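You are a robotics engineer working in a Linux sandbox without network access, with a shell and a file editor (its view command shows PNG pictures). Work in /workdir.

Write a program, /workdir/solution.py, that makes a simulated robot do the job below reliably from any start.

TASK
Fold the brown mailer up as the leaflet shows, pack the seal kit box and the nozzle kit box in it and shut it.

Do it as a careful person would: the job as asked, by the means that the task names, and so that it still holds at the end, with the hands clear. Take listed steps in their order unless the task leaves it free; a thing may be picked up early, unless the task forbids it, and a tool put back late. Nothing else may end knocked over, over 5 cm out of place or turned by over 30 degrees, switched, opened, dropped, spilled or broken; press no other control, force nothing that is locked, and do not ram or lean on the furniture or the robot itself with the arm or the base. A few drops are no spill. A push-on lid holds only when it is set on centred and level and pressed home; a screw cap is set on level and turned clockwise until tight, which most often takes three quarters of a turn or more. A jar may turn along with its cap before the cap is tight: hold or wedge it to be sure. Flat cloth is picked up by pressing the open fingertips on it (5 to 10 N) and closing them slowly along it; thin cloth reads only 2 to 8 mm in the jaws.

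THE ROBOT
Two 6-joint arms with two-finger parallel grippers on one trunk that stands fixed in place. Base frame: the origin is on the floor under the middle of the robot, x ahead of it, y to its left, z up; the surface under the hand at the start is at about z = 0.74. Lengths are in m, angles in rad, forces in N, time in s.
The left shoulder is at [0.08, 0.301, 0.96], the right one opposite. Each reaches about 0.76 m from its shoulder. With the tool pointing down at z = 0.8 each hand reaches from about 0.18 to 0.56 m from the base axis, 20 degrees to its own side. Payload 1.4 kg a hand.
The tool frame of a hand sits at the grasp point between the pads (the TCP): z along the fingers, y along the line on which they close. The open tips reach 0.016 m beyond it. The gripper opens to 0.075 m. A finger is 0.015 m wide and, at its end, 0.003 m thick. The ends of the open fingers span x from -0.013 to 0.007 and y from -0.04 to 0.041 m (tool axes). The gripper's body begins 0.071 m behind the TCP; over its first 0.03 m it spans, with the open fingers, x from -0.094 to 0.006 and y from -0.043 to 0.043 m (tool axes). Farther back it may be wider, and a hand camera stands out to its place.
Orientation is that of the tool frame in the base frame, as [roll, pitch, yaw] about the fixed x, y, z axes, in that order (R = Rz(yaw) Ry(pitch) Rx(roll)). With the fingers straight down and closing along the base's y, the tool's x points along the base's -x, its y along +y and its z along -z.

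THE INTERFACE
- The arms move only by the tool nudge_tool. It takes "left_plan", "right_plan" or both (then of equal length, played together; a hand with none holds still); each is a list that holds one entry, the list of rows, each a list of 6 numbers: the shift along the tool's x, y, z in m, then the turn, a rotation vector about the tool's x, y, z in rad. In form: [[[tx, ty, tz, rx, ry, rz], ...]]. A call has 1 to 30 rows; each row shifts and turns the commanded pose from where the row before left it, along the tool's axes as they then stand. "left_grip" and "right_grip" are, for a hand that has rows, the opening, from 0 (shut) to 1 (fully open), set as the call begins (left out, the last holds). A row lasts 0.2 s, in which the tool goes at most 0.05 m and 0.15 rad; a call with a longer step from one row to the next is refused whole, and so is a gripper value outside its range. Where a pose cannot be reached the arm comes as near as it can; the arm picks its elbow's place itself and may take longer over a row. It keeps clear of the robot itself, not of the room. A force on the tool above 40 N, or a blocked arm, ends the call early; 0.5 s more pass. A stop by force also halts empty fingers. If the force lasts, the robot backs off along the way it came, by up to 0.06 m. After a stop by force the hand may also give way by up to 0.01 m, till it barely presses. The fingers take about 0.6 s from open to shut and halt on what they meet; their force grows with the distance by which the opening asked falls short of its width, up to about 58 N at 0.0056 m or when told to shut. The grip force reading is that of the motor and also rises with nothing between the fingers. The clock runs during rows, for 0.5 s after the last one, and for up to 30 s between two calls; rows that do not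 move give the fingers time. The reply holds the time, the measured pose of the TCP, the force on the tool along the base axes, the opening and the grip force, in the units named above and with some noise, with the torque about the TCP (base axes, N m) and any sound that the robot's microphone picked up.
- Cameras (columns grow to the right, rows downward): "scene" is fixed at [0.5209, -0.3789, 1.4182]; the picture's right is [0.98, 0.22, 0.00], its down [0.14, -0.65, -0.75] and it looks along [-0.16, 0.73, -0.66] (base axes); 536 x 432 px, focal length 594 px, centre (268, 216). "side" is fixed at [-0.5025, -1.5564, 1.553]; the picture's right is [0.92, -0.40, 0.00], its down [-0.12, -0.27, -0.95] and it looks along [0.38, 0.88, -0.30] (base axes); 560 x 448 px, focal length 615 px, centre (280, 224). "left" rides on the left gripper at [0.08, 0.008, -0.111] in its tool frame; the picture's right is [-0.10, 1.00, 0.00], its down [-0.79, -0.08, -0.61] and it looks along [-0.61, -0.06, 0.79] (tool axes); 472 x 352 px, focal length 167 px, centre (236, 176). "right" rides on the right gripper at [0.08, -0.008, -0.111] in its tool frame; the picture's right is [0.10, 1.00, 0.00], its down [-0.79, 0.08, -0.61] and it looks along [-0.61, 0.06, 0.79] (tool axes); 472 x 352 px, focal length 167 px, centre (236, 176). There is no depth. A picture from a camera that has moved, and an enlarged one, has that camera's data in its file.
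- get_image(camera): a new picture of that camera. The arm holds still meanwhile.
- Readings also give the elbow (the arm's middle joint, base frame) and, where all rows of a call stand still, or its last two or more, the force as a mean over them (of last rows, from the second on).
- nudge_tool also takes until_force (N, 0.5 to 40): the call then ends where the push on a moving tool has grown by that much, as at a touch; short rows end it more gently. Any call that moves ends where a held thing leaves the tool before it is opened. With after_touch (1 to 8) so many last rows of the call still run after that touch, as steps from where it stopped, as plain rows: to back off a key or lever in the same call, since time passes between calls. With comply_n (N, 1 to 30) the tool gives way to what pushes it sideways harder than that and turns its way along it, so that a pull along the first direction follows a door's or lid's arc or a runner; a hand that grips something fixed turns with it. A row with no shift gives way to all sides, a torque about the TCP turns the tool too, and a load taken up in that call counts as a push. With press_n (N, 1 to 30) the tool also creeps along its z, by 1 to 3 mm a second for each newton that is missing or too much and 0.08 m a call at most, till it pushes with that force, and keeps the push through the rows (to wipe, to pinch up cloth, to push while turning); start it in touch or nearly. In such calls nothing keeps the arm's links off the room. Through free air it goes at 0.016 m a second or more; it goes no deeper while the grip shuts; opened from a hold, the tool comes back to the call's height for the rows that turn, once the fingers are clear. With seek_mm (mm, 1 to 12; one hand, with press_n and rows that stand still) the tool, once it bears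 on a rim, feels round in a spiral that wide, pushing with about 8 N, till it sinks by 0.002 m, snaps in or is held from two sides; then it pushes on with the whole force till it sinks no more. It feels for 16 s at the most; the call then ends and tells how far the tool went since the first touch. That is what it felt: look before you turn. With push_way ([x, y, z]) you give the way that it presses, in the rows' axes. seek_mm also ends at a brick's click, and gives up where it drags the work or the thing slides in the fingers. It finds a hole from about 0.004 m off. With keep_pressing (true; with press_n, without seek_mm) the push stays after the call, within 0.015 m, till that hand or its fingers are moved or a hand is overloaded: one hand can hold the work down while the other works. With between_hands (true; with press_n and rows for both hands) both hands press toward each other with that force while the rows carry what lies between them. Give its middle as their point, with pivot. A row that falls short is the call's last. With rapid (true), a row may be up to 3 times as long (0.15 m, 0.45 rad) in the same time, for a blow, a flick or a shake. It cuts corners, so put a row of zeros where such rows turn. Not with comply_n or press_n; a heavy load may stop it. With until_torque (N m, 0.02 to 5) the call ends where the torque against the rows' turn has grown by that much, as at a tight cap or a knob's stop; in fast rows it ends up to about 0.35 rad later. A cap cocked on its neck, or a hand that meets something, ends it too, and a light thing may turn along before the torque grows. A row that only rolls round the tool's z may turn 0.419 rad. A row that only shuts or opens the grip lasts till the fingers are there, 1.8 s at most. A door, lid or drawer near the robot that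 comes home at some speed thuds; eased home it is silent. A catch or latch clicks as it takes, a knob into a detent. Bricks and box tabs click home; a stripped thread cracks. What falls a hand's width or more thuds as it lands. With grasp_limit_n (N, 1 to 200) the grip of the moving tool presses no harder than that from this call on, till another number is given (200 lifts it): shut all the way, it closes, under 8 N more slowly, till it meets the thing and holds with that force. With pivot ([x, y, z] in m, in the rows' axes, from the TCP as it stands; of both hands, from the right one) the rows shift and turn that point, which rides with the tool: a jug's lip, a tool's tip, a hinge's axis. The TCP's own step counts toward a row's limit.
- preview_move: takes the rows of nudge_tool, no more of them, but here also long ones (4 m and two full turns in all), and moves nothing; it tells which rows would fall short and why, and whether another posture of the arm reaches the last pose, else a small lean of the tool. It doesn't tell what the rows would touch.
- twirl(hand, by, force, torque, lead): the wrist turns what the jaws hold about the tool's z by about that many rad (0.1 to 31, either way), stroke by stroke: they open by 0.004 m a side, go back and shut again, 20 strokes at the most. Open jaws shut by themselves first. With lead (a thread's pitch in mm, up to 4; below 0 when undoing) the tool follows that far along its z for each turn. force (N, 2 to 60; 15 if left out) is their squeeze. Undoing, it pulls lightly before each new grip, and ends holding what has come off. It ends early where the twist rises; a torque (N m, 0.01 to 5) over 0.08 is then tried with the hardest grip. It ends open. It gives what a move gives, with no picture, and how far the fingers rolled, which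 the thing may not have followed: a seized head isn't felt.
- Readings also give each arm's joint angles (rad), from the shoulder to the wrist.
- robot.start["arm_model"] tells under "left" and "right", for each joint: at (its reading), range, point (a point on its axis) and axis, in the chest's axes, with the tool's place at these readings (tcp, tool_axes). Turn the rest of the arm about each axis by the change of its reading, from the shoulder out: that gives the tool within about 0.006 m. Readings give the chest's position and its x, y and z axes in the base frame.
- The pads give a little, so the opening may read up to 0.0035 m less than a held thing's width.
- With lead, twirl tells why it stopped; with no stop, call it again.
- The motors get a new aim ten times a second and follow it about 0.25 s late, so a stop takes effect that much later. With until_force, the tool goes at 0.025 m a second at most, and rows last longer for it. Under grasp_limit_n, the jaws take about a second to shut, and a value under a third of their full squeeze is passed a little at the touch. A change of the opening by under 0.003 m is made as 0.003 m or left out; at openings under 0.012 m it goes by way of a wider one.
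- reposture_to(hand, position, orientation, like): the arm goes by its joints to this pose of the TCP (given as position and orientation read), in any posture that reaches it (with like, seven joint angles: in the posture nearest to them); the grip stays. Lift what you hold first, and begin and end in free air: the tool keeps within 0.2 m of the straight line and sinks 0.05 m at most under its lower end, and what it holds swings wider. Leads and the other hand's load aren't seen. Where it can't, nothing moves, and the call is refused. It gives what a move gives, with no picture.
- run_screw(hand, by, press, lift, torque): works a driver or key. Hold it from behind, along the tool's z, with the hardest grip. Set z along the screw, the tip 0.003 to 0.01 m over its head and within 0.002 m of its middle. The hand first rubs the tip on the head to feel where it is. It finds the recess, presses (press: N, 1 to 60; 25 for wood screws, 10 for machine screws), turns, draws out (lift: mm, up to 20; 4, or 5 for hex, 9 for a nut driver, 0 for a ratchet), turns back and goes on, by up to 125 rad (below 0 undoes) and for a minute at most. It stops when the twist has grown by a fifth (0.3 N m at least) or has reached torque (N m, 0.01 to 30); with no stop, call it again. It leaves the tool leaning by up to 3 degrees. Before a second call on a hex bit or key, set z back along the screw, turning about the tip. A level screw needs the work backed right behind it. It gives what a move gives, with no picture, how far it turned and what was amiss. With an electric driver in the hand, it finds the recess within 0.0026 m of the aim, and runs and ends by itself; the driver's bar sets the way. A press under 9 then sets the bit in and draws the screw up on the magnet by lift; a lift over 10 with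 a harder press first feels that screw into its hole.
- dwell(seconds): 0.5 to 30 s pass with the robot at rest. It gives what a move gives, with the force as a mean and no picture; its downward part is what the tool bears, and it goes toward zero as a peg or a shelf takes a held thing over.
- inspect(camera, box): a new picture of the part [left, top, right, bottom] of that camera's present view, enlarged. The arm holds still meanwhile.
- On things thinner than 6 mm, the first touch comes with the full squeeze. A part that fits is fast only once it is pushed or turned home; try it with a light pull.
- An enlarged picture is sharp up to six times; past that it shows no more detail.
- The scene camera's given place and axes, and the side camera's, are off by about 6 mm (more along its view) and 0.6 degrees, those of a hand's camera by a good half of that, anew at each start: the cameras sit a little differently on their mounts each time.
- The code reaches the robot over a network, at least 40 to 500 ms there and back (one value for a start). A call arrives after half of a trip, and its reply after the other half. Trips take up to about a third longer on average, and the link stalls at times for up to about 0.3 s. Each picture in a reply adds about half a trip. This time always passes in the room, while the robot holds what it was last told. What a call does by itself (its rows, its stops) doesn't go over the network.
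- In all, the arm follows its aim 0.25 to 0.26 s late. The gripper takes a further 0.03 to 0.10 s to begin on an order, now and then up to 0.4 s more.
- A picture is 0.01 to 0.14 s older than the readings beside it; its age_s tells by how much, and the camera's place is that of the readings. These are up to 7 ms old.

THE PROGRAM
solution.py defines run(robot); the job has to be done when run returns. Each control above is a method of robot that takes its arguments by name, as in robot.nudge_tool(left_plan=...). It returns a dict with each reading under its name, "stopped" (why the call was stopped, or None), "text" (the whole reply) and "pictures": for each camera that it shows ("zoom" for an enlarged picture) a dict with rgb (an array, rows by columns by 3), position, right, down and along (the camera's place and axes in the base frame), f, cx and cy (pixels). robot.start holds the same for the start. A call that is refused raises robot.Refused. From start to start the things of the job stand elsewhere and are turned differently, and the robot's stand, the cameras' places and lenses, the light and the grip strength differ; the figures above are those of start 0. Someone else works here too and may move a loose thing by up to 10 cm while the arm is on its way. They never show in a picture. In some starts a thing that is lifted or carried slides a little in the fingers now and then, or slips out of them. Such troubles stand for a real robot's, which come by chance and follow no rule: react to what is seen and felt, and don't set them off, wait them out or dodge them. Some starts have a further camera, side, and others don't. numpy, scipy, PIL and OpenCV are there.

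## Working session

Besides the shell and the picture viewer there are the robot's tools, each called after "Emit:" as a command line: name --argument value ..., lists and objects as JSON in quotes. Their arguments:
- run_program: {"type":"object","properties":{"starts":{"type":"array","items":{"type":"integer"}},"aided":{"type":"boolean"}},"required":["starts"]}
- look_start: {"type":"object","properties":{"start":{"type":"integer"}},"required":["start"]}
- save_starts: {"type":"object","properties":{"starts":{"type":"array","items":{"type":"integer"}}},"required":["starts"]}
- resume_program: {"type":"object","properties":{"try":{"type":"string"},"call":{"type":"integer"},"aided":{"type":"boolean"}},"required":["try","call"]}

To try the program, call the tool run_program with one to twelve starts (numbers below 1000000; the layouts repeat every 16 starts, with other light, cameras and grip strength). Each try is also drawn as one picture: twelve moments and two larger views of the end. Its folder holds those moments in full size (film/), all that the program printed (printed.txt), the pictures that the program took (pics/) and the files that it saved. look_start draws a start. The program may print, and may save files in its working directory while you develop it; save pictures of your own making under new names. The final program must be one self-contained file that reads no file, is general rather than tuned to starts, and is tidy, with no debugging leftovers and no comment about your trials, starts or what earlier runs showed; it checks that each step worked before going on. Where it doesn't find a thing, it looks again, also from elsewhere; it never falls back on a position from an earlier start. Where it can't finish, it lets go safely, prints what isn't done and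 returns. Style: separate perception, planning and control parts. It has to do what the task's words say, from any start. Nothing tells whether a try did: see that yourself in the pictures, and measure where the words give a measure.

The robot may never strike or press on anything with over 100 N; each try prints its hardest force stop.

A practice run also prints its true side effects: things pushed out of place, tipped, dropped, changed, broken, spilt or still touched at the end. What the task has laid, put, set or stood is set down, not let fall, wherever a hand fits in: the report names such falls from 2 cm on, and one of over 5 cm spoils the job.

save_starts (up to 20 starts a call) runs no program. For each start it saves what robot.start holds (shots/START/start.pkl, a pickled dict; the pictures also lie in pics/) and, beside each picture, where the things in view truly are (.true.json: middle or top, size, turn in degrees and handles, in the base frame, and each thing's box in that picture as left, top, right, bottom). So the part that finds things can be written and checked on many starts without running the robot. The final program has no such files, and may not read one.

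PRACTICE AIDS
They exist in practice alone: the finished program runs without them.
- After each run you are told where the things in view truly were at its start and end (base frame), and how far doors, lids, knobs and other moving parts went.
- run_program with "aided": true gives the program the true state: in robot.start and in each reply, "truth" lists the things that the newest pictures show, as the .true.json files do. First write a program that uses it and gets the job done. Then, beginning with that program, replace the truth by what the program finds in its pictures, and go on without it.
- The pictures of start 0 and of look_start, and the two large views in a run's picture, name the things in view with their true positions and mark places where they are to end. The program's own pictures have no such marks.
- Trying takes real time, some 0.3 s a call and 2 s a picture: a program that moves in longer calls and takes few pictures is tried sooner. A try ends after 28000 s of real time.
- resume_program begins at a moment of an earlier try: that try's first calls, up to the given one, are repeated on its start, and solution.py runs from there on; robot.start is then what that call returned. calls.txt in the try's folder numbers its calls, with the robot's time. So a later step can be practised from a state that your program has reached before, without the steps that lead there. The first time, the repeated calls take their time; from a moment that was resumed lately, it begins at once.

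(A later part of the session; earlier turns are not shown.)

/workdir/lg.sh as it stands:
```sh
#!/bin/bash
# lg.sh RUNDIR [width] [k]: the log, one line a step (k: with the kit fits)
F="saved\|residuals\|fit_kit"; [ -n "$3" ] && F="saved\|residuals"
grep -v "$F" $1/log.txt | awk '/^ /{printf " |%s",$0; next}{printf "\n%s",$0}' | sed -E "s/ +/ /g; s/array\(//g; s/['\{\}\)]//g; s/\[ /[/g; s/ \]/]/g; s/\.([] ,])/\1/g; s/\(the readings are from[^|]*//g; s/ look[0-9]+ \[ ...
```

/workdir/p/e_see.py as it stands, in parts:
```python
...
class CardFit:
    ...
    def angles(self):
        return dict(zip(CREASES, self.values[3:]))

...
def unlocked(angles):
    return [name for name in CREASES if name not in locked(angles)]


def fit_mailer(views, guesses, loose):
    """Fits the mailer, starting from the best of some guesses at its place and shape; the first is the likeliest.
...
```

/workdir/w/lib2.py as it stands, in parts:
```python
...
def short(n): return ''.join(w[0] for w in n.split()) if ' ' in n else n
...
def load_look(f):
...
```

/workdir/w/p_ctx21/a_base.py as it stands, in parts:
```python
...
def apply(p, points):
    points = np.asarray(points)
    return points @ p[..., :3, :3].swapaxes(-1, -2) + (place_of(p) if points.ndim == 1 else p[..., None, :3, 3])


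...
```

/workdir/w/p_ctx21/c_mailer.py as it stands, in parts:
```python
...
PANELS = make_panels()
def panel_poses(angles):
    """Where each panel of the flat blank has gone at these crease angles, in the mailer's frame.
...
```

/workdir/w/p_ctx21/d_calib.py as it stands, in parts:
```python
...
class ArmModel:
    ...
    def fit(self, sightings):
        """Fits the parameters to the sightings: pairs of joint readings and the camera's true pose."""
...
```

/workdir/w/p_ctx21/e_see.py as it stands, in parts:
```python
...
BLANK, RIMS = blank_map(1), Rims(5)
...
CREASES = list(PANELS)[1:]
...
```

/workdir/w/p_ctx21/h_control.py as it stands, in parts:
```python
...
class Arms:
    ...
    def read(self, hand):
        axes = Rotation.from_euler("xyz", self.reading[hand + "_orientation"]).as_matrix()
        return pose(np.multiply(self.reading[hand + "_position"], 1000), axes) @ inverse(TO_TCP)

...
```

View /workdir/w/a.png

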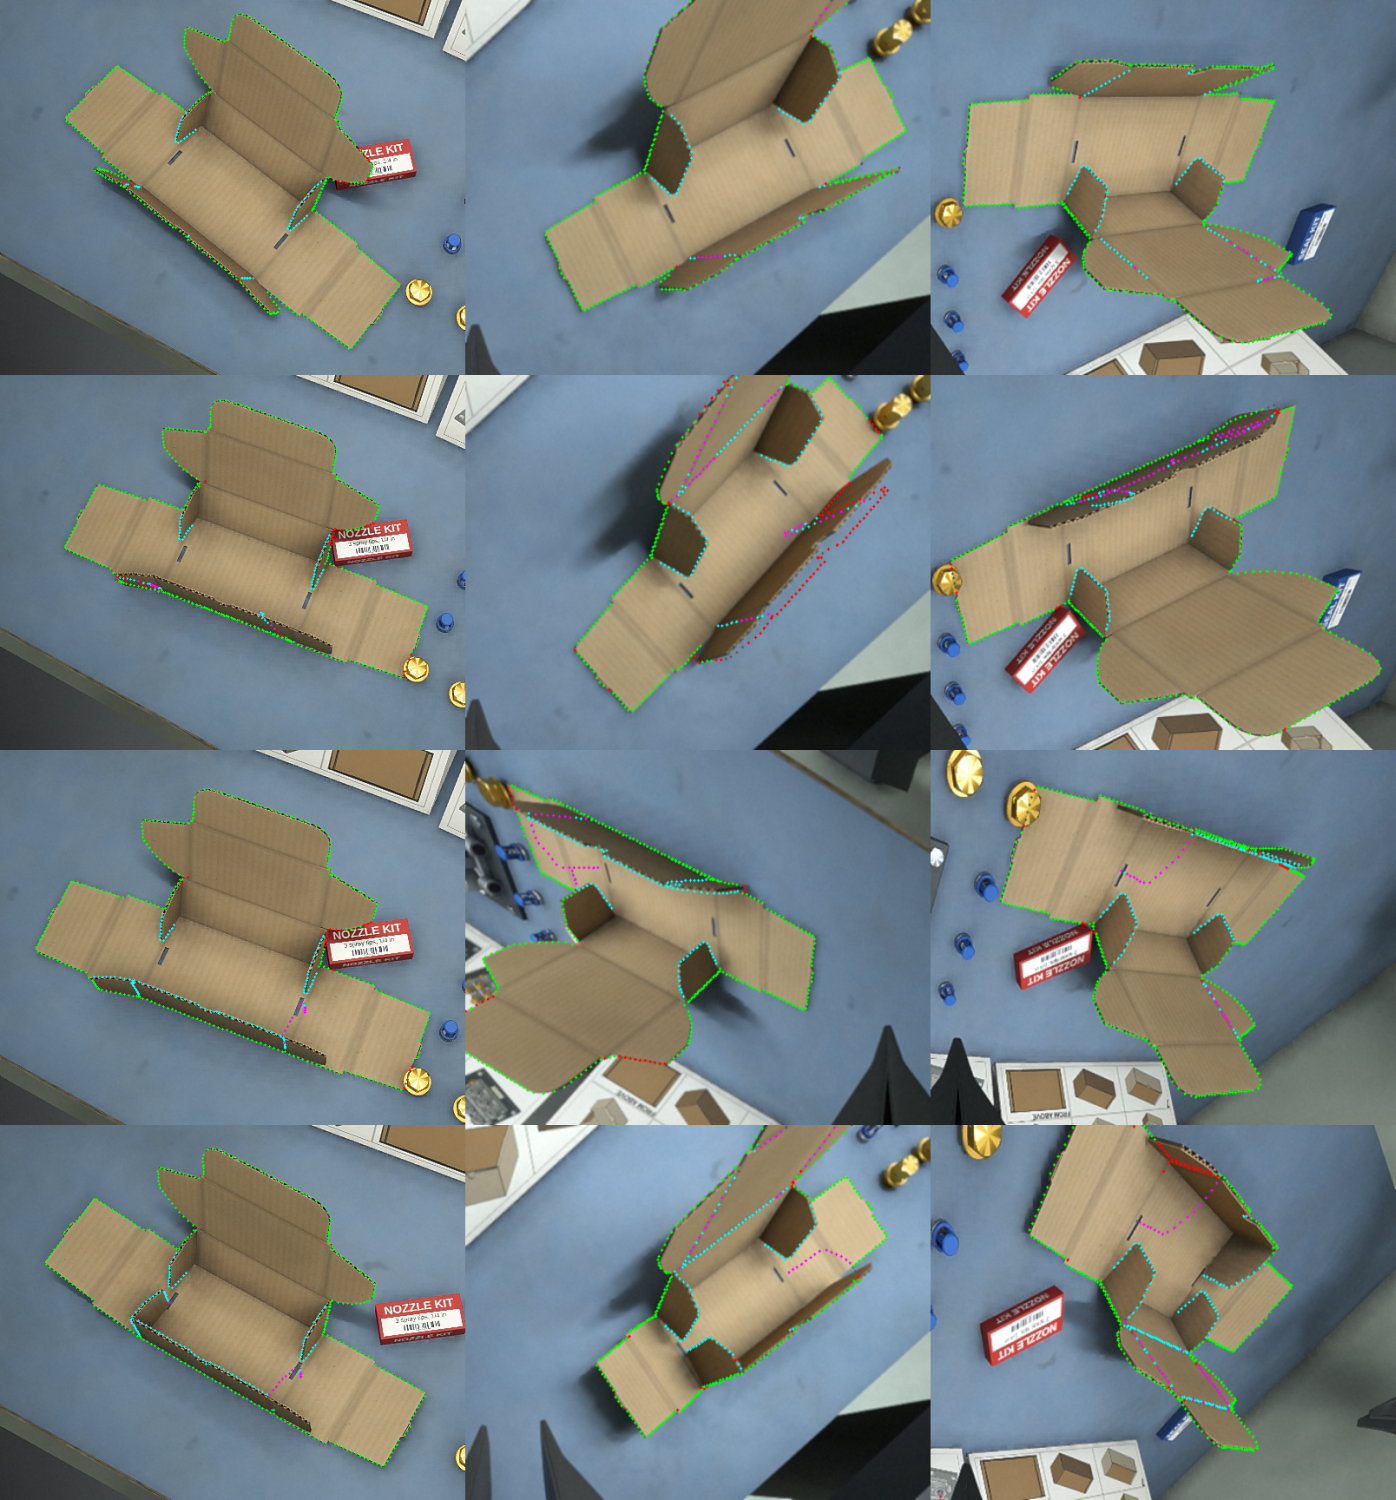

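```bash
cd /workdir; grep -n "^class \|^def " p/g_strokes.py | tr '\n' ' '; sed -n '/^class Sweep/,/^class Wing/p' p/g_strokes.py; grep -n "def needs" -A6 p/*.py; sed -n '/^class Step/,/^def /p' p/f_plan.py
```

```text
9:def attitudes(most_lean=60): 17:def pins(spots, states, most_lean=40): 28:def edge_grasps(notes, y, outward): 36:def side_panels(side): 40:def wall_pinches(states): 58:class Lead(Step): 83:class Shove(Lead): 99:class Rock(Lead): 124:def sprung_back(bend): 130:class Roll(Step): 196:class Hoist(Step): 241:def crease_moment(flap, angle, rest): 248:def shank(pad, back): 254:def from_behind(flap, place, axes, spot, points, gap=0.0): 263:class Sweep(Step): 316:class Crease(Sweep): 331:class Ear(Sweep): 341:class Wing(Sweep): 355:class Stand(Step): 379:class Wrap(Step): 457:class Seat(Step): 474:class Curl: 485:class Tuck(Step): 546:class Reopen(Sweep): 576:class Shut(Step): 602:class Pack(Step): 651:class Drag(Step): 716:def has_handle(scene): 720:def open_places(scene): 726:def crowding(places, states, ground, arriving=True): 742:def awkwardness(places, scene): 749:def slide(start, goal, count): 756:def find_slide(scene, goal): 774:def in_turn(steps, angles): 783:def find_place(steps, scene, stay=True, tightest=1.0): class Sweep(Step):
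    """The shut fingers push a flap round its crease from behind while the other hand holds the card down.

    Each kind of flap has its `spots`, the points of the flat blank at which the fingertips may push.
    """
    flap: str
    END, BEYOND, PRESS = 140, 10, 0         # the bend that is planned for, how far past it the hand aims, the last push

    @property
    def name(self):
        return f"folding the {self.flap}"

    @property
    def side(self):
        return SIDES[self.flap.split()[0]]

    def state(self, angle):
        return {**self.angles, self.flap: angle}

    def axes(self, notes, angle):
        crease = panel_poses(self.angles)[self.flap][:3, :3] @ PANELS[self.flap].axis
        return turn(crease, notes["follow"] * (angle - self.angles[self.flap])) @ notes["axes"]

    def tool(self, notes, angle, gap=0.0):
        return from_behind(self.flap, panel_poses(self.state(angle))[self.flap], self.axes(notes, angle), notes["spot"], shank(1, -1), gap)

    def normal(self, angle):
        return panel_poses(self.state(angle))[self.flap][:3, 2]

    def force(self, notes, angle):
        panel = PANELS[self.flap]
        lever = (notes["spot"] - panel.hinge) @ panel.outward
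        return crease_moment(self.flap, angle, self.angles[self.flap]) / lever * self.normal(angle)

    def strokes(self):
        (axes, _), spots = attitudes(), vec(*self.spots())
        which, spot, follow = grid(range(len(axes)), range(len(spots)), (0, .2, .4, .6))
        notes = {"axes": axes[which.astype(int)], "spot": spots[spot.astype(int)], "follow": follow}
        stations = [(self.angles[self.flap], 8)] + [(angle, 0) for angle in np.linspace(self.angles[self.flap], self.END, 5)]
        tips_lead = np.all([self.axes(notes, angle)[:, :3, 2] @ self.normal(angle) > sin(np.interp(angle, (0, 110), (-25, 12)))
                            for angle, _ in stations], 0)
        notes = {name: values[tips_lead] for name, values in notes.items()}
        tools = np.stack([self.tool(notes, *station) for station in stations], 1)
        return Strokes(tools, 0, [self.state(angle) for angle, _ in stations],
                       (1 + tools[:, :, 2, 2]).mean(1) + .2 * spot[tips_lead] + .5 * notes["follow"], held=(self.flap,), notes=notes)

    def outcome(self):
        return {self.flap: 88}

    def done(self, scene):
        return scene.angles[self.flap] > 76


class Crease(Sweep):
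    """The front or back wall is pressed far over, so that it will stay upright."""
    END, BEYOND, PRESS, SHOWS = 148, 0, 18, False

    @property
    def name(self):
        return f"creasing the {self.flap} wall"

    def spots(self):
        return [(x, 104 * PANELS[self.flap].outward[1]) for x in (60, -60, 25, -25)]

    def holds(self, states):
        return pins([(x, y, BOARD, 0) for x in (-140, -130, 130, 140) for y in (-32, -18, 0, 18, 32)], states[1::2])


class Ear(Sweep):
    PINNED = 14

    def spots(self):
        return [(122 * self.side, y * PANELS[PANELS[self.flap].parent].outward[1]) for y in (63, 70)]

    def holds(self, states):
        return pins([(-self.side * x, y, BOARD, x / 200) for x in (35, 55, 70) for y in (-20, -5, 10)], states[1::2])


class Wing(Sweep):
p/f_plan.py:388:    def needs(self):
p/f_plan.py-389-        """The steps that have to be made first if the scene does not show them done."""
p/f_plan.py-390-        return []
p/f_plan.py-391-
p/f_plan.py-392-    def holds(self, states):
p/f_plan.py-393-        """Candidates for the other hand, if it has to hold the card meanwhile."""
p/f_plan.py-394-        return None
--
p/g_strokes.py:496:    def needs(self):
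p/g_strokes.py-497-        return [Reopen("lid"), Wing("left wing"), Wing("right wing")]
p/g_strokes.py-498-
p/g_strokes.py-499-    def stations(self):
p/g_strokes.py-500-        curl = [Curl(*station) for station in (
p/g_strokes.py-501-            (20, 6, 55, 75, -.3, .5), (16, 25, 75, 75, .6, 2.2), (8, 45, 75, 75, .8, 2), (2, 62, 75, 75, .8, 1.9), (-2, 80, 75, 75, .9, 2),
p/g_strokes.py-502-            (0, 94, 55, 60, 1.1, 2.6), (2, 106, 20, 25, 1.3, 3.2), (4, 116, -16, 10, 1.3, 3.6)) if station[1] >= min(self.angles["tuck"], 110)]
--
p/g_strokes.py:581:    def needs(self):
p/g_strokes.py-582-        return [Tuck()]
p/g_strokes.py-583-
p/g_strokes.py-584-    def strokes(self):
p/g_strokes.py-585-        states = [self.angles] + [self.angles | SHUT]
p/g_strokes.py-586-        strokes = pins([(x, -22, WALL_HEIGHT + BOARD, abs(x) / 50) for x in (0, -25, 25)], states)
p/g_strokes.py-587-        strokes.tools[:, 0] = pose((14 + 74 * cos(self.angles["lid"])) * Z) @ strokes.tools[:, 0]
--
p/g_strokes.py:611:    def needs(self):
p/g_strokes.py-612-        return [Drag(self.kit)]
p/g_strokes.py-613-
p/g_strokes.py-614-    def strokes(self):
p/g_strokes.py-615-        """The way down into the mailer and out again. The notes hold each grasp, in the frame of the box."""
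p/g_strokes.py-616-        flip, pitch, about = grid((0, 180), range(-50, 51, 5), (0, 180))
p/g_strokes.py-617-        grasps = pose(np.multiply.outer(5 + TIP_HALF_WIDTH * np.abs(sin(pitch)), Z)) @ turn(Z, flip) @ TOOL_DOWN @ turn(Y, pitch)
class Step:
    """One step of the job, planned for the shape that the mailer has at `angles`.

    Each kind of step gives its candidates (`strokes`), the angles that it should leave (`outcome`),
    and whether the scene shows that it is `done`.
    """
    angles: dict = field(default=None, kw_only=True)
    HELD_UNTIL = None       # the station from which on the other hand need not hold the card
    PRESS, PINNED = 0, 18   # the forces with which the hand that makes the step, and the other, press the card down
    SHOWS = True            # whether pictures can tell that the step is still to be made
    SLOPE = 36              # how steeply the hands' cameras look down to tell what has come of it

    def needs(self):
        """The steps that have to be made first if the scene does not show them done."""
        return []

    def holds(self, states):
        """Candidates for the other hand, if it has to hold the card meanwhile."""
        return None

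    def outcome(self):
        return {}

    @cached_property
    def options(self):
        strokes = self.strokes()
        holds = self.holds(strokes.states)
        return mostly_clear_of_card(replace(strokes.thinned(6000), press=self.PRESS)), holds and mostly_clear_of_card(replace(holds, press=self.PINNED))

    def rate(self, places, scene):
        """A quick guess at the step's cost with the mailer at each of these places."""
        (strokes, holds), costs = self.options, [np.full(len(places), np.inf)]
        for hand in HANDS if strokes else ():
            cost = rough_cost(strokes, hand, places, scene.ground)
            if holds:
                crossing = MIRROR[hand] * (places[:, 1, :3] @ place_of(strokes.tools).reshape(-1, 3).mean(0))
                cost += np.maximum(crossing - 30, 0) / 20
                alive = np.isfinite(cost)
                cost[alive] += rough_cost(holds.thinned(25), OTHER[hand], places[alive], scene.ground).clip(max=3)
            costs.append(cost)
        return np.min(costs, 0)

    def choose(self, scene):
        """The cheapest way to make the step, if there is one."""
        (strokes, holds), choices = self.options, []
        for hand in HANDS:
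            options = feasible(strokes, hand, scene)
            if holds is None or not options:
                choices += [Choice(hand, options[:1], None, len(options))] if options else []
                continue
            holders = feasible(holds, OTHER[hand], scene).thinned(120)
            for number in np.unique(np.geomspace(1, len(options), 12).astype(int) - 1) if holders else ():
                option = options[number:number + 1]
                if all(option.cost[0] + holders.cost[0] < choice.cost for choice in choices):
                    swept = swept_points(option, hand, scene.mailer, self.HELD_UNTIL)
                    hold = clear_of_arm(holders, OTHER[hand], scene.mailer, swept).best(1)
                    choices += [Choice(hand, option, hold, len(options))] if hold else []
        return cheapest(choices)


# ======================================================================================
# Planning: where to look from
# ======================================================================================

def in_sight(cameras, points, opening=0):
```

```bash
cd /workdir; for d in runs/104_* runs/093_* runs/091_*; do ./lg.sh $d 600 | grep "STEP folding the .* ear" | sed -E 's/STEP folding the //; s/\| places.*//; s/L err/L/; s/R err/R/; s/w0.0//g' | cut -c1-210 | sed "s|^|${d:5:3}.${d:14} |"; done > w/ears.txt; wc -l w/ears.txt; python3 - <<'E'
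import re
for l in open('/workdir/w/ears.txt'):
    m=re.search(r'dM=\[([^\]]*)\]',l); v=[abs(float(x)) for x in m.group(1).split()] if m else [99]
    hand=l.split()[4][0].upper(); e=re.search(hand+r'\[([^\]]*)\]',l); e=[abs(float(x)) for x in e.group(1).split()] if e else [99]
    if max(v)>4 or max(e)>12: print(l.rstrip())
E
grep -c "front ear.*follow=0.0" w/ears.txt;  grep -c "front ear" w/ears.txt
```

```text
135 w/ears.txt
104.100 right front ear right 0.8 spot=[122 -70] follow=0.0 | [403] held L[-2.4 -1.1 -2.6]  R[-3 -14.7 0.6]  | @413 ag=0.86/740 dM=[13.4 15.5 17.5] front=77 back=68 lid=7 lfe=-7 lo=1 li=-0 rfe=161 ro=1 | @418 ag=0.94/8
104.101 left back ear left 1.9 spot=[-122 70] follow=0.2 | [261] held L[3 8.7 15]  R[2.1 -6.4 -3.8]  | @271 ag=0.93/916 dM=[-0.4 -0 0.1] back=70 lbe=88
104.102 right front ear right 0.7 spot=[122 -63] follow=0.0 | ! 353 stopped in row 3 (right hand: the force on the tool passed its limit at 40 N
104.102 right front ear right 0.8 spot=[122 -63] follow=0.0 | [375] held L[-7.9 -1.6 -3.5]  R[25.2 8.3 0.8]  | @385 ag=0.94/864 dM=[-1.1 1.2 0.1] front=84 rfe=70
104.111 left back ear left 1.2 spot=[-122 70] follow=0.2 | settled right 18.9 3.29 | ! 299 the right forearm leant on something, up to 9 N | check 0.09 45 [0.4 -3.1 2.1]
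104.96 right front ear right 0.9 spot=[122 -63] follow=0.0 | [699] held L[-4.3 -7.5 -3.3]  R[39 -12.3 -6.1]  | @709 ag=0.97/891 dM=[-4.7 5.1 1.6] front=85 rfe=47
093.71 right back ear right 1.1 spot=[122 63] follow=0.2 | settled left 10.48 0.62 | ! 304 the right forearm leant on something, up to 5 N | [307] held L[-2.4 -3.8 -5.7]  R[-1.6 5.7 4.4]  | @317 ag=0.92/874 dM=[1.1 -2
093.74 right back ear right 2.1 spot=[122 70] follow=0.0 | [272] held L[-8.7 -4.4 -2.5]  R[15.3 15.2 3.7]  | @282 ag=0.97/894 dM=[-6.3 11.1 6.6] back=87 rbe=64
091.66 right back ear right 1.7 spot=[122 70] follow=0.2 | settled right 8.4 1.99 | [327] held L[-3.2 -4.1 -2.5]  R[-5.2 12.9 11.9]  | settled right 7.26 1.96 | @337 ag=0.95/849 dM=[-0.2 0 0.1] back=67 rbe=93
091.68 right front ear right 0.9 spot=[122 -70] follow=0.0 | [357] held L[-4.6 -1.7 -1.5]  R[-6.3 -13.9 4.7]  | @367 ag=0.97/780 dM=[-11.4 17.5 13.1] back=69 rfe=117
091.73 right front ear right 0.8 spot=[122 -63] follow=0.0 | [334] held L[-8.7 -1.3 -4.1]  R[1.1 -16.9 -0.5]  | @344 ag=0.95/939 dM=[-9.3 20.8 14.4] rfe=4
091.77 right front ear right 1.0 spot=[122 -70] follow=0.0 | [341] held L[-9.5 -0.5 -3.1]  R[25.6 -8.4 -9.8]  | @351 ag=0.96/885 dM=[-11.2 13.7 10.2] rfe=15
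67
69
```

```bash
cd /workdir; grep "^104.102 right front\|^104.96 right front" w/ears.txt; ./lg.sh runs/104_start102 700 | grep -A1 "right front ear" | head -4; ls runs/104_start102/s0*.png; grep -n "def sweep" -A28 p/i_hands.py; sed -n '/^def crease_moment/,/^class Sweep/p' p/g_strokes.py; grep "right front ear" w/ears.txt | awk '{print $1,$5,$7,$8,$9,$16,$17,$18,$19}' | head -50
```

```text
104.102 right front ear right 0.7 spot=[122 -63] follow=0.0 | ! 353 stopped in row 3 (right hand: the force on the tool passed its limit at 40 N 
104.102 right front ear right 0.8 spot=[122 -63] follow=0.0 | [375] held L[-7.9 -1.6 -3.5]  R[25.2 8.3 0.8]  | @385 ag=0.94/864 dM=[-1.1 1.2 0.1] front=84 rfe=70 
104.102 right front ear right 0.8 spot=[122 -63] follow=0.0 | [396] held L[-6.5 -2.1 -3.6]  R[-3 -10.6 -2.6]  | @406 ag=0.93/872 dM=[0.2 -0.1 -0] front=81 rfe=100 
104.96 right front ear right 0.9 spot=[122 -63] follow=0.0 | [699] held L[-4.3 -7.5 -3.3]  R[39 -12.3 -6.1]  | @709 ag=0.97/891 dM=[-4.7 5.1 1.6] front=85 rfe=47 
104.96 right front ear right 0.6 spot=[122 -63] follow=0.0 | [721] held L[0.7 -4.4 -2.3]  R[-2.5 -6.4 4]  | @731 ag=0.96/894 dM=[0.3 -0.6 -0] front=78 rfe=91 
STEP folding the right front ear right 0.7 spot=[122 -63] follow=0.0 | ! 353 stopped in row 3 (right hand: the force on the tool passed its limit at 40 N 
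TROUBLE a move ended early: stopped in row 3 (right hand: the force on the tool passed its limit at 40 N | [354] trouble L err[0 0 0] w0.0 R err[0 0 0] w0.0 dM=[0.7 -0 -0] | settled right 4.92 1.59 | settled left 10.46 2.0 | @363 ag=0.93/878 dM=[0.1 -0.1 0] 
STEP folding the right front ear right 0.8 spot=[122 -63] follow=0.0 | [375] held L err[-7.9 -1.6 -3.5] w0.0 R err[25.2 8.3 0.8] w0.0 | @385 ag=0.94/864 dM=[-1.1 1.2 0.1] front=84 rfe=70 | places 1394 65 tried 14 rough 13.8 best 20.19 rolling in the left side wall
MOVE [461.9 -179.1 -90] [461.9 -179.1 -90]
runs/104_start102/s000.png
runs/104_start102/s001.png
runs/104_start102/s002.png
runs/104_start102/s003.png
138:    def sweep(self, sweep, choice):
139-        arms, mailer, hand, notes = self.arms, self.scene.mailer, choice.hand, choice.notes
140-
141-        def way(angle, gap=0.0):
142-            return Way(mailer @ sweep.tool(notes, angle, gap), mailer[:3, :3] @ sweep.force(notes, angle))
143-
144-        arms.move({hand: [way(angle) for angle in np.linspace(sweep.angles[sweep.flap], sweep.END + sweep.BEYOND, 13)]}, step=5)
145-        if sweep.PRESS:
146-            down = unit(mailer[:3, :3] @ sweep.normal(sweep.END) - 3 * Z)
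147-            arms.move({hand: [Way(way(sweep.END + 8).tool, sweep.PRESS * down)]}, rest=4)
148-            arms.move({hand: [Way(way(sweep.END).tool, .6 * sweep.PRESS * down)]})
149-        arms.wait(self.SETTING_TIME)
150-        self.note('held')  #D
151-        back = np.linspace(sweep.END, sprung_back(sweep.END), 4)
152-        arms.move({hand: [Way(way(angle).tool) for angle in back] + [Way(way(back[-1], 8).tool)]}, step=5)
153-
154-    def lead(self, lead, choice):
155-        arms, hand, (_, grip, *way, upright, _) = self.arms, choice.hand, self.scene.mailer @ choice.stroke.tools[0]
156-        arms.move({hand: [Way(grip)]})
157-        self.pinch(hand, "the front wall", 200)
158-        for part in np.array_split(way, 2):
159-            arms.move({hand: [Way(tool) for tool in part]}, step=10, swing=4, rest=3)
160-            self.note('part')  #D
161-        arms.move({hand: [Way(upright, -3 * Z)]}, swing=4, rest=4, grasp_limit_n=8)      # a wall that has slid in the fingers slides back
162-        self.note('eased')  #D
163-        arms.move({hand: [Way(upright)]})
164-        self.leave(choice)
165-        self.scene.mailer = self.scene.mailer @ lead.places[-1]
166-
def crease_moment(flap, angle, rest):
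    """What it takes to hold a crease at this angle, in N mm."""
    panel = PANELS[flap]
    length = np.ptp(panel.outline[np.abs((panel.outline - panel.hinge) @ panel.outward) < 2] @ panel.axis[:2])
    return .022 * length * max(0, angle - max(rest, sprung_back(angle)))


def shank(pad, back):
    """Points along the edges of the lower part of the fingers; pad and back scale a finger's thickness along y."""
    return np.vstack([along_edges([(x0, y * TIP_THICKNESS, 0), (x1, y * 7.5, -31), (x2, y * 16, -63)], 3.5, False)
                      for x0, x1, x2 in ((6.3, 6.3, 6.3), (-6, -31, -63)) for y in (pad, back)])


def from_behind(flap, place, axes, spot, points, gap=0.0):
    """Poses with these axes at which the points just touch the outer face of a panel, their origin behind `spot`."""
    axes = pose(axes=inverse(place) @ axes)
    points = points @ axes[..., :3, :3].swapaxes(-1, -2)
    depth = np.where(PANELS[flap].covers(points[..., :2] + spot[..., None, :]), points[..., 2], 0).max(-1)
    return place @ pose(np.concatenate([spot, -(depth + gap)[..., None]], -1), axes)


@dataclass
class Sweep(Step):
104.100 right spot=[122 -70] follow=0.0 R[-3 -14.7 0.6] |
104.101 right spot=[122 -63] follow=0.0 R[-0.1 -10.1 -3.2] |
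104.102 right spot=[122 -63] follow=0.0 3 (right hand: the
104.102 right spot=[122 -63] follow=0.0 R[25.2 8.3 0.8] |
104.102 right spot=[122 -63] follow=0.0 R[-3 -10.6 -2.6] |
104.103 right spot=[122 -63] follow=0.0 R[-0.8 -7.9 -1.8] |
104.104 right spot=[122 -63] follow=0.0 R[0.6 -7.2 0.4] |
104.107 right spot=[122 -63] follow=0.0 R[-1.1 -7.9 -1.6] |
104.109 right spot=[122 -63] follow=0.0 R[-0.8 -6.3 2] |
104.110 right spot=[122 -63] follow=0.0 R[0.8 -7.1 0.6] |
104.111 right spot=[122 -63] follow=0.0 R[-1.9 -6.1 1.4] |
104.96 right spot=[122 -63] follow=0.0 R[39 -12.3 -6.1] |
104.96 right spot=[122 -63] follow=0.0 R[-2.5 -6.4 4] |
104.97 right spot=[122 -63] follow=0.0 R[0.2 -7.5 0.2] |
093.71 right spot=[122 -63] follow=0.0 R[-0.9 -8.1 -1.8] |
093.74 right spot=[122 -63] follow=0.0 R[0.6 -8.6 -3.6] |
093.76 right spot=[122 -63] follow=0.0 R[-0.4 -6.2 0] |
093.82 right spot=[122 -63] follow=0.0 R[-1.2 -5.7 3.5] |
093.83 right spot=[122 -63] follow=0.0 R[0.2 -6.2 0.9] |
093.85 right spot=[122 -63] follow=0.0 R[-0.9 -8.8 -3.2] |
093.86 right spot=[122 -63] follow=0.0 R[-1.7 -8.9 -3.1] |
093.89 right spot=[122 -63] follow=0.0 R[-2.2 -7 -2.4] |
093.93 right spot=[122 -63] follow=0.0 R[-1.8 -6.8 -1] |
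093.95 right spot=[122 -63] follow=0.0 R[-0.1 -9.6 -1.1] |
091.64 right spot=[122 -63] follow=0.0 R[-2.7 -7.9 2.4] |
091.65 right spot=[122 -63] follow=0.0 R[-1.3 -8.1 0.3] |
091.66 right spot=[122 -63] follow=0.0 R[-1.4 -7.9 0.2] |
091.67 right spot=[122 -63] follow=0.0 R[-0.8 -7 1.6] |
091.68 right spot=[122 -70] follow=0.0 R[-6.3 -13.9 4.7] |
091.70 right spot=[122 -63] follow=0.0 R[-0.9 -8.3 -0.5] |
091.72 right spot=[122 -63] follow=0.0 R[-1.5 -7 2.1] |
091.73 right spot=[122 -63] follow=0.0 R[1.1 -16.9 -0.5] |
091.73 right spot=[122 -63] follow=0.0 R[-0.7 -10.1 -2.7] |
091.75 right spot=[122 -63] follow=0.0 R[0.6 -9.2 -2.5] |
091.77 right spot=[122 -70] follow=0.0 R[25.6 -8.4 -9.8] |
091.77 right spot=[122 -63] follow=0.0 R[-1 -8.9 -4.3] |
091.79 right spot=[122 -63] follow=0.0 R[0.4 -7.8 -1.3] |
```

```bash
cd /workdir; python3 - <<'E'
exec(open('/workdir/w/lib2.py').read())
import os
for d in sorted(glob.glob('runs/104_*')+glob.glob('runs/093_*')+glob.glob('runs/091_*')):
    if os.path.exists(d+'/07.st'):
        a=pickle.load(open(d+'/07.st','rb'))['angles']; print(d[5:],'FAIL' if d[5:] in('104_start100','104_start102','104_start96','091_start68','091_start73','091_start77') else '    ',*[f'{short(k)}={a[k]:.1f}' for k in('front','right front ear','right outer','right top','right inner','left outer')])
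print(PANELS['right front ear'].outline,PANELS['right front ear'].pivot,PANELS['right outer'].outline,PANELS['front'].pivot)
for f in (71,80,90,95):
  for e in (-12,0,5,10,20,40):
    P=panel_poses({**dict.fromkeys(CREASES,0),'front':f,'right front ear':e}); o=PANELS['right front ear'].outline; q=apply(P['right front ear'],np.c_[o,np.full(len(o),3)]); k=np.argsort(q[:,2])[:3]; print(f,e,q[k].round(1).tolist())
E
```

```text
091_start64      front=86.9 rfe=-12.3 ro=-1.4 rt=2.1 ri=2.7 lo=-0.4
091_start65      front=85.9 rfe=-9.9 ro=-0.1 rt=-0.4 ri=2.1 lo=0.1
091_start66      front=86.2 rfe=-11.0 ro=-1.2 rt=2.1 ri=3.0 lo=0.6
091_start67      front=86.3 rfe=-8.3 ro=0.9 rt=-0.4 ri=0.8 lo=0.3
091_start68 FAIL front=88.1 rfe=-11.4 ro=3.1 rt=-1.8 ri=-1.8 lo=2.2
091_start70      front=85.3 rfe=-7.7 ro=-0.1 rt=0.7 ri=0.6 lo=0.1
091_start72      front=85.9 rfe=-9.6 ro=0.5 rt=-0.6 ri=1.0 lo=0.1
091_start73 FAIL front=86.0 rfe=-10.1 ro=-0.9 rt=1.6 ri=2.1 lo=0.4
091_start75      front=86.4 rfe=-11.6 ro=-0.2 rt=0.0 ri=2.2 lo=0.3
091_start77 FAIL front=87.9 rfe=-11.3 ro=1.0 rt=-0.4 ri=-0.4 lo=0.1
091_start79      front=83.0 rfe=-5.8 ro=0.1 rt=0.5 ri=1.0 lo=0.7
093_start71      front=70.3 rfe=-8.8 ro=1.6 rt=-1.0 ri=0.4 lo=3.1
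093_start74      front=70.1 rfe=-8.5 ro=0.4 rt=-0.6 ri=1.0 lo=0.8
093_start76      front=71.3 rfe=-12.6 ro=1.5 rt=-0.6 ri=0.1 lo=1.1
093_start82      front=72.1 rfe=-11.0 ro=1.9 rt=-0.2 ri=-1.4 lo=2.2
093_start83      front=71.3 rfe=-11.2 ro=0.8 rt=-0.4 ri=1.1 lo=1.5
093_start85      front=70.9 rfe=-9.4 ro=2.2 rt=-0.2 ri=-2.6 lo=1.6
093_start86      front=71.3 rfe=-11.2 ro=0.6 rt=-0.1 ri=-0.3 lo=1.6
093_start89      front=78.5 rfe=-11.5 ro=1.1 rt=0.2 ri=-1.0 lo=1.6
093_start93      front=70.2 rfe=-10.5 ro=0.8 rt=-0.1 ri=-0.2 lo=0.6
093_start95      front=71.5 rfe=-11.4 ro=1.4 rt=-1.1 ri=-0.3 lo=1.1
104_start100 FAIL front=71.5 rfe=-12.0 ro=3.0 rt=-2.8 ri=-0.8 lo=3.6
104_start101      front=71.2 rfe=-10.6 ro=1.8 rt=-1.3 ri=-1.0 lo=2.4
104_start102 FAIL front=70.9 rfe=-12.9 ro=0.5 rt=0.3 ri=0.3 lo=1.2
104_start103      front=70.1 rfe=-5.5 ro=0.8 rt=-0.4 ri=0.7 lo=0.8
104_start104      front=71.2 rfe=-12.4 ro=1.4 rt=-0.7 ri=0.7 lo=1.3
104_start107      front=71.0 rfe=-13.0 ro=0.8 rt=-0.6 ri=0.9 lo=0.5
104_start109      front=71.2 rfe=-10.0 ro=1.5 rt=-0.2 ri=-0.9 lo=0.8
104_start110      front=71.1 rfe=-4.2 ro=1.8 rt=-0.3 ri=-0.8 lo=0.6
104_start111      front=71.3 rfe=-13.0 ro=0.5 rt=-0.4 ri=1.6 lo=1.0
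104_start96 FAIL front=71.3 rfe=-10.1 ro=1.1 rt=-0.1 ri=0.0 lo=0.1
104_start97      front=71.3 rfe=-10.1 ro=1.5 rt=-1.5 ri=0.2 lo=2.8
[[  85.3 -112.3]
 [ 107.  -111. ]
 [ 131.8  -96.5]
 [ 131.8  -54.7]
 [  85.3  -54.7]] [85.   0.   1.5] [[ 88.  -53. ]
 [151.3 -53. ]
 [151.3 -48.6]
 [151.3  48.6]
 [151.3  53. ]
 [ 88.   53. ]] [  0.  -51.5   1.5]
71 -12 [[131.1, -60.4, 1.8], [85.6, -51.2, 5.0], [131.1, -74.0, 41.4]]
71 0 [[131.8, -51.1, 5.0], [85.3, -51.1, 5.0], [131.8, -64.7, 44.5]]
71 5 [[85.2, -51.1, 5.0], [131.5, -47.3, 6.3], [131.5, -60.9, 45.9]]
71 10 [[85.0, -51.1, 5.0], [130.8, -43.5, 7.7], [130.8, -57.1, 47.2]]
71 20 [[84.8, -51.1, 5.0], [128.5, -36.1, 10.2], [128.5, -49.7, 49.7]]
71 40 [[84.3, -51.3, 5.0], [119.9, -23.0, 14.7], [119.9, -36.6, 54.2]]
80 -12 [[131.1, -60.2, 3.2], [85.6, -50.7, 4.9], [131.1, -67.5, 44.4]]
80 0 [[131.8, -50.6, 4.9], [85.3, -50.6, 4.9], [131.8, -57.8, 46.1]]
80 5 [[85.2, -50.6, 4.9], [131.5, -46.6, 5.6], [131.5, -53.8, 46.8]]
80 10 [[85.0, -50.5, 4.9], [130.8, -42.6, 6.3], [130.8, -49.9, 47.5]]
80 20 [[84.8, -50.6, 4.9], [128.5, -34.9, 7.7], [128.5, -42.2, 48.8]]
80 40 [[84.3, -50.7, 4.9], [119.9, -21.3, 10.1], [119.9, -28.6, 51.2]]
90 -12 [[131.1, -59.8, 4.7], [85.6, -50.1, 4.7], [131.1, -59.8, 46.5]]
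90 0 [[131.8, -50.0, 4.7], [85.3, -50.0, 4.7], [131.8, -50.0, 46.5]]
90 5 [[131.5, -45.9, 4.7], [85.2, -50.0, 4.7], [131.5, -45.9, 46.5]]
90 10 [[130.8, -41.9, 4.7], [85.0, -50.0, 4.7], [130.8, -41.9, 46.5]]
90 20 [[84.8, -50.0, 4.7], [128.5, -34.1, 4.7], [128.5, -34.1, 46.5]]
90 40 [[119.9, -20.3, 4.7], [84.3, -50.2, 4.7], [119.9, -20.3, 46.5]]
95 -12 [[85.6, -49.8, 4.6], [131.1, -59.5, 5.4], [131.1, -55.8, 47.0]]
95 0 [[131.8, -49.7, 4.6], [85.3, -49.7, 4.6], [131.8, -46.1, 46.2]]
95 5 [[131.5, -45.7, 4.2], [85.2, -49.7, 4.6], [131.5, -42.0, 45.8]]
95 10 [[130.8, -41.7, 3.9], [85.0, -49.7, 4.6], [130.8, -38.0, 45.5]]
95 20 [[128.5, -33.9, 3.2], [84.8, -49.7, 4.6], [128.5, -30.2, 44.8]]
95 40 [[119.9, -20.1, 2.0], [84.3, -49.9, 4.6], [119.9, -16.5, 43.6]]
```

```bash
cd /workdir; cat > w/aud.py <<'E'
exec(open('/workdir/w/lib2.py').read())
import os
def support(fit):
    owner=np.concatenate([RIMS.owner[e.which] for e in fit.all_edges]); shown=np.concatenate([e.shown for e in fit.all_edges])|fit.met
    return {n:(int((fit.met&(owner==k+1)).sum()),int((shown&(owner==k+1)).sum())) for k,n in enumerate(CREASES)}
for run in sys.argv[1:]:
  for f in sorted(glob.glob(run+'/look*.pkl'),key=lambda f:int(f.split('look')[1][:-4]))[:110]:
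    d=pickle.load(open(f,'rb'))
    if 'step' not in d: continue
    V,d=load_look(f); t=time.time(); fit=fit_mailer(V,d['guesses'],d['loose']); s=support(fit)
    bad=[n for n in unlocked(fit.angles) if ('ear' in n or 'wing' in n) and s[n][1]>=20 and s[n][0]<.55*s[n][1]]
    if not bad or fit.angles['lid']>70: continue
    o=fit_mailer(V,[(fit.mailer,fit.angles)],bad); so=support(o)
    ch=[n for n in bad if abs(o.angles[n]-fit.angles[n])>12]
    print(f[9:],d['step'][:28],f'ag {fit.agreement:.2f}>{o.agreement:.2f} met {fit.met.sum()}>{o.met.sum()}',*[f'{"**" if n in ch else ""}{short(n)} {fit.angles[n]:.0f}>{o.angles[n]:.0f} {s[n]}>{so[n]}' for n in bad],flush=True)
E
export OMP_NUM_THREADS=1; (timeout 500 python3 w/aud.py runs/104_start{100,102,104,107} > w/aud1.txt 2>&1 &  timeout 500 python3 w/aud.py runs/104_start{96,97,109,101} > w/aud2.txt 2>&1; wait); cat w/aud1.txt w/aud2.txt | wc -l;  grep -h '\*\*' w/aud1.txt w/aud2.txt | cut -c1-220
```

```text
28
start100/look30.pkl folding the right front ear ag 0.94>0.93 met 1159>1263 **rfe 85>0 (16, 59)>(91, 99)
start100/look32.pkl moving the mailer ag 0.91>0.97 met 1071>1139 **rfe 84>2 (3, 86)>(65, 71)
start100/look34.pkl folding the left front ear ag 0.92>0.97 met 1084>1153 **rfe 83>2 (4, 85)>(65, 72)
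start100/look36.pkl raising the left side wall ag 0.98>0.98 met 1128>1226 **rfe 83>-0 (15, 62)>(89, 91)
start100/look38.pkl raising the right side wall ag 0.94>0.97 met 1094>1184 **rfe 82>1 (4, 58)>(81, 81)
start100/look40.pkl raising the right side wall ag 0.94>0.97 met 1093>1189 **rfe 82>1 (3, 59)>(82, 83)
start100/look42.pkl raising the right side wall ag 0.94>0.97 met 1095>1188 **rfe 82>1 (2, 59)>(81, 82)
start100/look44.pkl raising the right side wall ag 0.94>0.98 met 1102>1195 **rfe 81>2 (4, 62)>(82, 84)
start100/look46.pkl raising the right side wall ag 0.94>0.98 met 1102>1193 **rfe 80>2 (6, 62)>(85, 86)
start100/look48.pkl moving the mailer ag 0.93>0.97 met 1089>1180 **rfe 80>2 (4, 62)>(81, 81)
start100/look50.pkl raising the right side wall ag 0.93>0.96 met 1098>1184 **rfe 80>2 (6, 61)>(79, 82)
start100/look52.pkl raising the right side wall ag 0.94>0.97 met 1111>1200 **rfe 80>1 (5, 59)>(82, 83)
start100/look54.pkl raising the right side wall ag 0.94>0.97 met 1116>1201 **rfe 79>2 (7, 60)>(80, 83)
start100/look56.pkl raising the right side wall ag 0.94>0.97 met 1117>1204 **rfe 79>2 (7, 59)>(82, 84)
start100/look58.pkl raising the right side wall ag 0.71>0.74 met 857>931 **rfe 78>3 (7, 62)>(66, 75) rw -2>-3 (26, 67)>(25, 68)
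start100/look59.pkl raising the right side wall ag 0.72>0.74 met 861>926 **rfe 78>3 (6, 62)>(63, 75) rw -3>5 (25, 68)>(23, 61)
start100/look60.pkl raising the right side wall ag 0.69>0.70 met 868>922 **rfe 78>-1 (19, 61)>(74, 84) rw -3>-2 (17, 73)>(17, 74)
start100/look64.pkl moving the mailer ag 0.91>0.94 met 1152>1217 **rfe 77>1 (21, 82)>(72, 74)
start100/look66.pkl standing the back wall uprig ag 0.92>0.94 met 1196>1256 **rfe 77>1 (23, 81)>(74, 82)
start100/look68.pkl rolling in the left side wal ag 0.93>0.96 met 1080>1149 **rfe 76>1 (23, 81)>(73, 81)
start100/look70.pkl locking the left side wall ag 0.92>0.94 met 1072>1128 **rfe 76>1 (16, 77)>(73, 88)
start100/look72.pkl moving the mailer ag 0.93>0.95 met 1138>1202 **rfe 76>2 (20, 75)>(78, 80)
start100/look74.pkl moving the mailer ag 0.98>0.98 met 1185>1260 **rfe 75>-0 (21, 60)>(90, 101)
start107/look15.pkl creasing the front wall ag 0.92>0.94 met 1171>1221 **lfe -1>-14 (40, 74)>(80, 85)
start109/look29.pkl folding the left back ear ag 0.66>0.69 met 890>920 lw -4>-15 (17, 92)>(33, 95) **rw -2>-21 (10, 104)>(15, 98)
start109/look30.pkl folding the left back ear ag 0.67>0.67 met 890>911 lw -10>-15 (30, 94)>(35, 95) **rw -5>-21 (12, 89)>(15, 97)
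```

```bash
cd /workdir; sed -n '/^class Lead/,/^def sprung_back/p;/^class Stand/,/^class Curl/p' p/g_strokes.py; python3 - <<'E'
exec(open('/workdir/w/lib2.py').read())
import os
for st,side in(('12','left'),('14','right')):
  out=[]
  for d in sorted(glob.glob('runs/104_*')+glob.glob('runs/093_*')+glob.glob('runs/091_*')):
    if os.path.exists(d+f'/{st}.st'):
        a=pickle.load(open(d+f'/{st}.st','rb'))['angles']; out.append('/'.join(f'{a[side+k]:.0f}' for k in(' outer',' front ear',' back ear')))
  print(side,*out)
E
```

```text
class Lead(Step):
    """One hand takes the mailer by its raised front wall and leads it through places, given in its present frame."""
    places: np.ndarray
    name = "moving the mailer"

    def states(self):
        return [{**self.angles, "place": place} for place in self.places]

    @property
    def last_bend(self):
        """How the front wall is stood at the end. Until its ears are folded it leans outward, or they would jam on the sides."""
        return 90 if "front" in locked(self.angles) else UPRIGHT if self.angles["left front ear"] > 45 else 71

    def strokes(self):
        notes = dict(zip(("x", "flip", "pitch"), grid((-50, -28, 28, 50), (1, -1), (-30, -15, 0, 15, 30))))
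        states = [{**state, "front": np.clip(state["front"], 80, 90)} for state in self.states()]
        states = [self.angles] * 2 + states + [{**states[-1], "front": self.last_bend}] * 2
        tools = np.stack([panel_poses(state)["front"] @ edge_grasps(notes, 24 - LID_Y, -1) for state in states], 1)
        tools[:, [0, -1]] = tools[:, [0, -1]] @ pose(-40 * Z)
        return Strokes(tools, 26, states, (notes["pitch"] / 35) ** 2 + (notes["x"] / 100) ** 2, held=("front",), notes=notes)

    def outcome(self):
        return {"front": np.clip(self.last_bend, 78, 87)}


class Shove(Lead):
    """While no wall stands, the fingertips press on the floor panel and slide the blank along without turning it."""

    def strokes(self):
        states = self.states()
        states = states[:1] + states + states[-1:]
        strokes = pins([(x, 35, BOARD, abs(x) / 100) for x in (0, -50, 50)], states)
        strokes.tools = np.array([state["place"] for state in states]) @ strokes.tools
        strokes.tools[:, [0, -1]] = pose(20 * Z) @ strokes.tools[:, [0, -1]]
        return strokes

    def outcome(self):
        return {}


@dataclass
class Rock(Lead):
    """The mailer is tipped onto one side, which bends that side's crease against the table, so a finger fits under it."""
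    side: str
    places: np.ndarray = field(init=False)
    TILTS = np.array([0, 1, 2, 3, 4, 3, 2, 1, 0]) * 13.5

    def __post_init__(self):
        edge = vec(SIDES[self.side] * OUTER_X, 0, 0)
        self.name = f"raising the {self.side} side wall"
        self.places = pose(edge + np.outer(np.minimum(self.TILTS / 5, 3), Z)) @ turn(Y, SIDES[self.side] * self.TILTS) @ pose(-edge)

    def states(self):
        return [{**state, self.side + " outer": max(tilt, state[self.side + " outer"])} for state, tilt in zip(super().states(), self.TILTS)]

    def outcome(self):
        return {"front": 87, self.side + " outer": 15}

    def done(self, scene):
        return scene.angles[self.side + " outer"] > 8


# ======================================================================================
# Planning: the strokes that fold the card
# ======================================================================================

def sprung_back(bend):
class Stand(Step):
    """One hand stands the back wall upright by one of its ears."""
    name = "standing the back wall upright"
    SHOWS = False

    def by_ear(self, side):
        notes = dict(zip(("x", "flip", "pitch"), grid(SIDES[side] * vec(112, 119), (1, -1), range(-60, 61, 5))))
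        states = [self.angles] * 2 + [{**self.angles, "back": angle} for angle in ((self.angles["back"] + UPRIGHT) / 2, UPRIGHT, UPRIGHT)]
        tools = np.stack([panel_poses(state)[side + " back ear"] @ edge_grasps(notes, 91, 1) for state in states], 1)
        tools[:, [0, -1]] = tools[:, [0, -1]] @ pose(-32 * Z)
        return Strokes(tools, (24, 24, BOARD, BOARD, 24), states, (1 + tools[:, :, 2, 2]).mean(1),
                       held=tuple(name for name in PANELS if "ear" in name), notes=notes)

    def strokes(self):
        return self.by_ear("left") + self.by_ear("right")

    def outcome(self):
        return {"back": 87}

    def done(self, scene):
        return scene.angles["back"] > 83


@dataclass
class Wrap(Step):
    """One finger scoops a side up and rolls its inner wall over; the other backs the outer wall for the pinch."""
    side: str
    HELD_UNTIL, PINNED = -1, 8
    HIGHER = 6              # how much higher up the wall is pinched the second time, so that the fingertips can go down with it

    @property
    def name(self):
        return f"rolling in the {self.side} side wall"

    @property
    def fold(self):
        return max(self.angles[self.side + " top"] + self.angles[self.side + " inner"], 0)

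    @property
    def sprung(self):
        """Whether the side has been rolled before. The open hand then takes it between both fingers."""
        return self.fold > 60

    def stations(self):
        """Angle of the outer wall, fold of the inner wall against it, the hand's lean, and its opening unless that follows."""
        rise = [(outer, self.fold, lean, 0) for outer, lean in np.linspace((self.angles[self.side + " outer"], 55), (92, 45), 6)]
        over = [station for station in ((92, 15, 45, 25), (91, 35, 45, 55), (90, 55, 45, 75)) if station[1] > self.fold]
        down = [(90, fold, lean, None) for fold, lean in ((74, 45), (90, 40), (105, 34), (120, 27), (135, 18), (150, 8),
                                                          (160, 5), (167, 3), (174, 1), (180, 0))]
        return down if self.sprung else rise + over + down

    def state(self, station):
        top = np.interp(station[1], (0, 110, 160, 180), (0, 98, 98, 90))
        return {**self.angles, self.side + " outer": station[0], self.side + " top": top, self.side + " inner": station[1] - top}

    def tool(self, notes, station, gap=0.0):
        """The hand's pose and opening. Where room is short it begins steeply, close to the card's edge."""
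        s, (outer, fold, lean, opening), flip, flap = SIDES[self.side], station, np.asarray(notes["flip"]), self.side + " inner"
        steep = notes["steep"] * np.interp(outer, (25, 88), (1, 0))
        axes = turn(Y, s * (lean - 18 * steep)) @ turn(Z, 90 * s * flip) @ TOOL_DOWN @ turn(Y, notes["pitch"] * (1 - steep))
        reach = np.interp(fold, (120, 150), (199, 214)) + 8 * steep        # pushed high up, the tab would jam on the floor
        spot = np.stack([s * reach, notes["y"]], -1)
        finger = shank(0, 1) * np.stack([flip ** 0, flip, flip ** 0], -1)[..., None, :]
        tool = from_behind(flap, panel_poses(self.state(station))[flap], axes, spot, finger, gap)
        if opening is None:
            opening = np.minimum((OUTER_X + BOARD / 2 - s * tool[..., 0, 3]) / cos(lean), FULL_OPENING)
        return tool @ pose(np.multiply.outer(-flip * opening / 2, Y)), opening + 0 * flip

    def force(self, station):
        outer, fold, _, opening = station
        return turn(PANELS[self.side + " outer"].axis, outer + fold)[:3, 2] * (0 if opening is None else 1.8 if opening else .7)

    def rolled(self, tool, angle):
        """The pinching hand, rolled inward about the wall's top edge. That drags the inner wall down into its slot."""
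        edge = vec(SIDES[self.side] * (OUTER_X + BOARD / 2), 0, WALL_HEIGHT + BOARD / 2)
        return pose(edge) @ turn(Y, -SIDES[self.side] * angle) @ pose(-edge) @ tool

    def strokes(self):
        notes = dict(zip(("y", "flip", "pitch", "steep"), grid(range(-24, 13, 3), (1, -1), range(-40, 41, 5), (0, 1))))
        stations, outward = self.stations()[:-1:2] + self.stations()[-1:], SIDES[self.side] * X
        tools, openings = (list(part) for part in zip(*(self.tool(notes, station) for station in stations)))
        near = pose(18 * outward) @ tools[0] if self.sprung else self.tool(notes, stations[0], 7)[0]
        far = near @ pose(-70 * Z) if self.sprung else pose(35 * outward + 8 * Z) @ near
        states = [self.angles] * 2 + [self.state(station) for station in stations + stations[-1:]]
        strokes = Strokes(np.stack([far, near, *tools, self.rolled(tools[-1], 12)], 1), np.stack(openings[:1] * 2 + openings + [openings[-1] + 20], 1),
                          states, (notes["pitch"] / 35) ** 2 + (notes["y"] / 30) ** 2 + notes["steep"],
                          touched=("floor",), held=side_panels(self.side), notes=notes)
        leaning = replace(strokes, states=[{**state, "lid": state["lid"] + 5} for state in states])
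        return strokes.keep(card_room(leaning, 20), -19, 8, 1.5)        # a brush against the lid would tip the back wall over

    def holds(self, states):
        return wall_pinches(states[2::3])

    def outcome(self):
        return {f"{self.side} {name}": 90 for name in ("outer", "top", "inner", "front ear", "back ear")} | {"front": 90, "back": 90}

    def done(self, scene):
        outer, top, inner = (scene.angles[f"{self.side} {name}"] for name in ("outer", "top", "inner"))
        return outer > 80 and outer + top + inner > 255


@dataclass
class Seat(Step):
    """The fingertips press on a rolled side wall, so that its tab goes all the way into the slot."""
    side: str
    PRESS, SECONDS, SHOWS = 16, 1, False
    done, outcome = Wrap.done, Wrap.outcome

    @property
    def name(self):
        return f"locking the {self.side} side wall"

    def strokes(self):
        strokes = pins([(SIDES[self.side] * 83, y, 67, abs(y) / 50) for y in (0, -10, 10)], [self.angles] * 2)
        strokes.tools[:, 0] = pose(10 * Z) @ strokes.tools[:, 0]
        return replace(strokes, cost=strokes.cost + 2 * (1 - np.abs(strokes.tools[:, 0, 0, 0])))


@dataclass
class Curl:
left 22/93/90 22/92/88 21/96/89 23/94/88 21/94/90 21/95/89 24/89/89 21/95/88 22/94/89 21/92/86 14/93/82 22/98/88 21/96/91 25/96/86 22/95/91 21/94/88 21/92/88 23/93/90 20/94/85 17/93/85 24/95/89 21/94/88 12/94/82 19/95/93 22/94/92 23/94/86 21/95/90 20/97/93 21/94/89 21/98/91 24/93/86
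right 20/92/90 22/95/94 9/92/94 22/93/93 22/93/93 20/93/90 22/95/95 19/94/92 20/95/94 22/92/96 21/97/97 22/97/89 22/94/97 21/91/92 22/95/95 23/98/93 17/82/87 22/94/91 21/97/93 22/95/95 1/76/91 21/99/94 21/99/88 21/98/95 23/95/95 21/97/92 22/93/95 21/90/93 22/95/93 22/89/92 22/95/93
```

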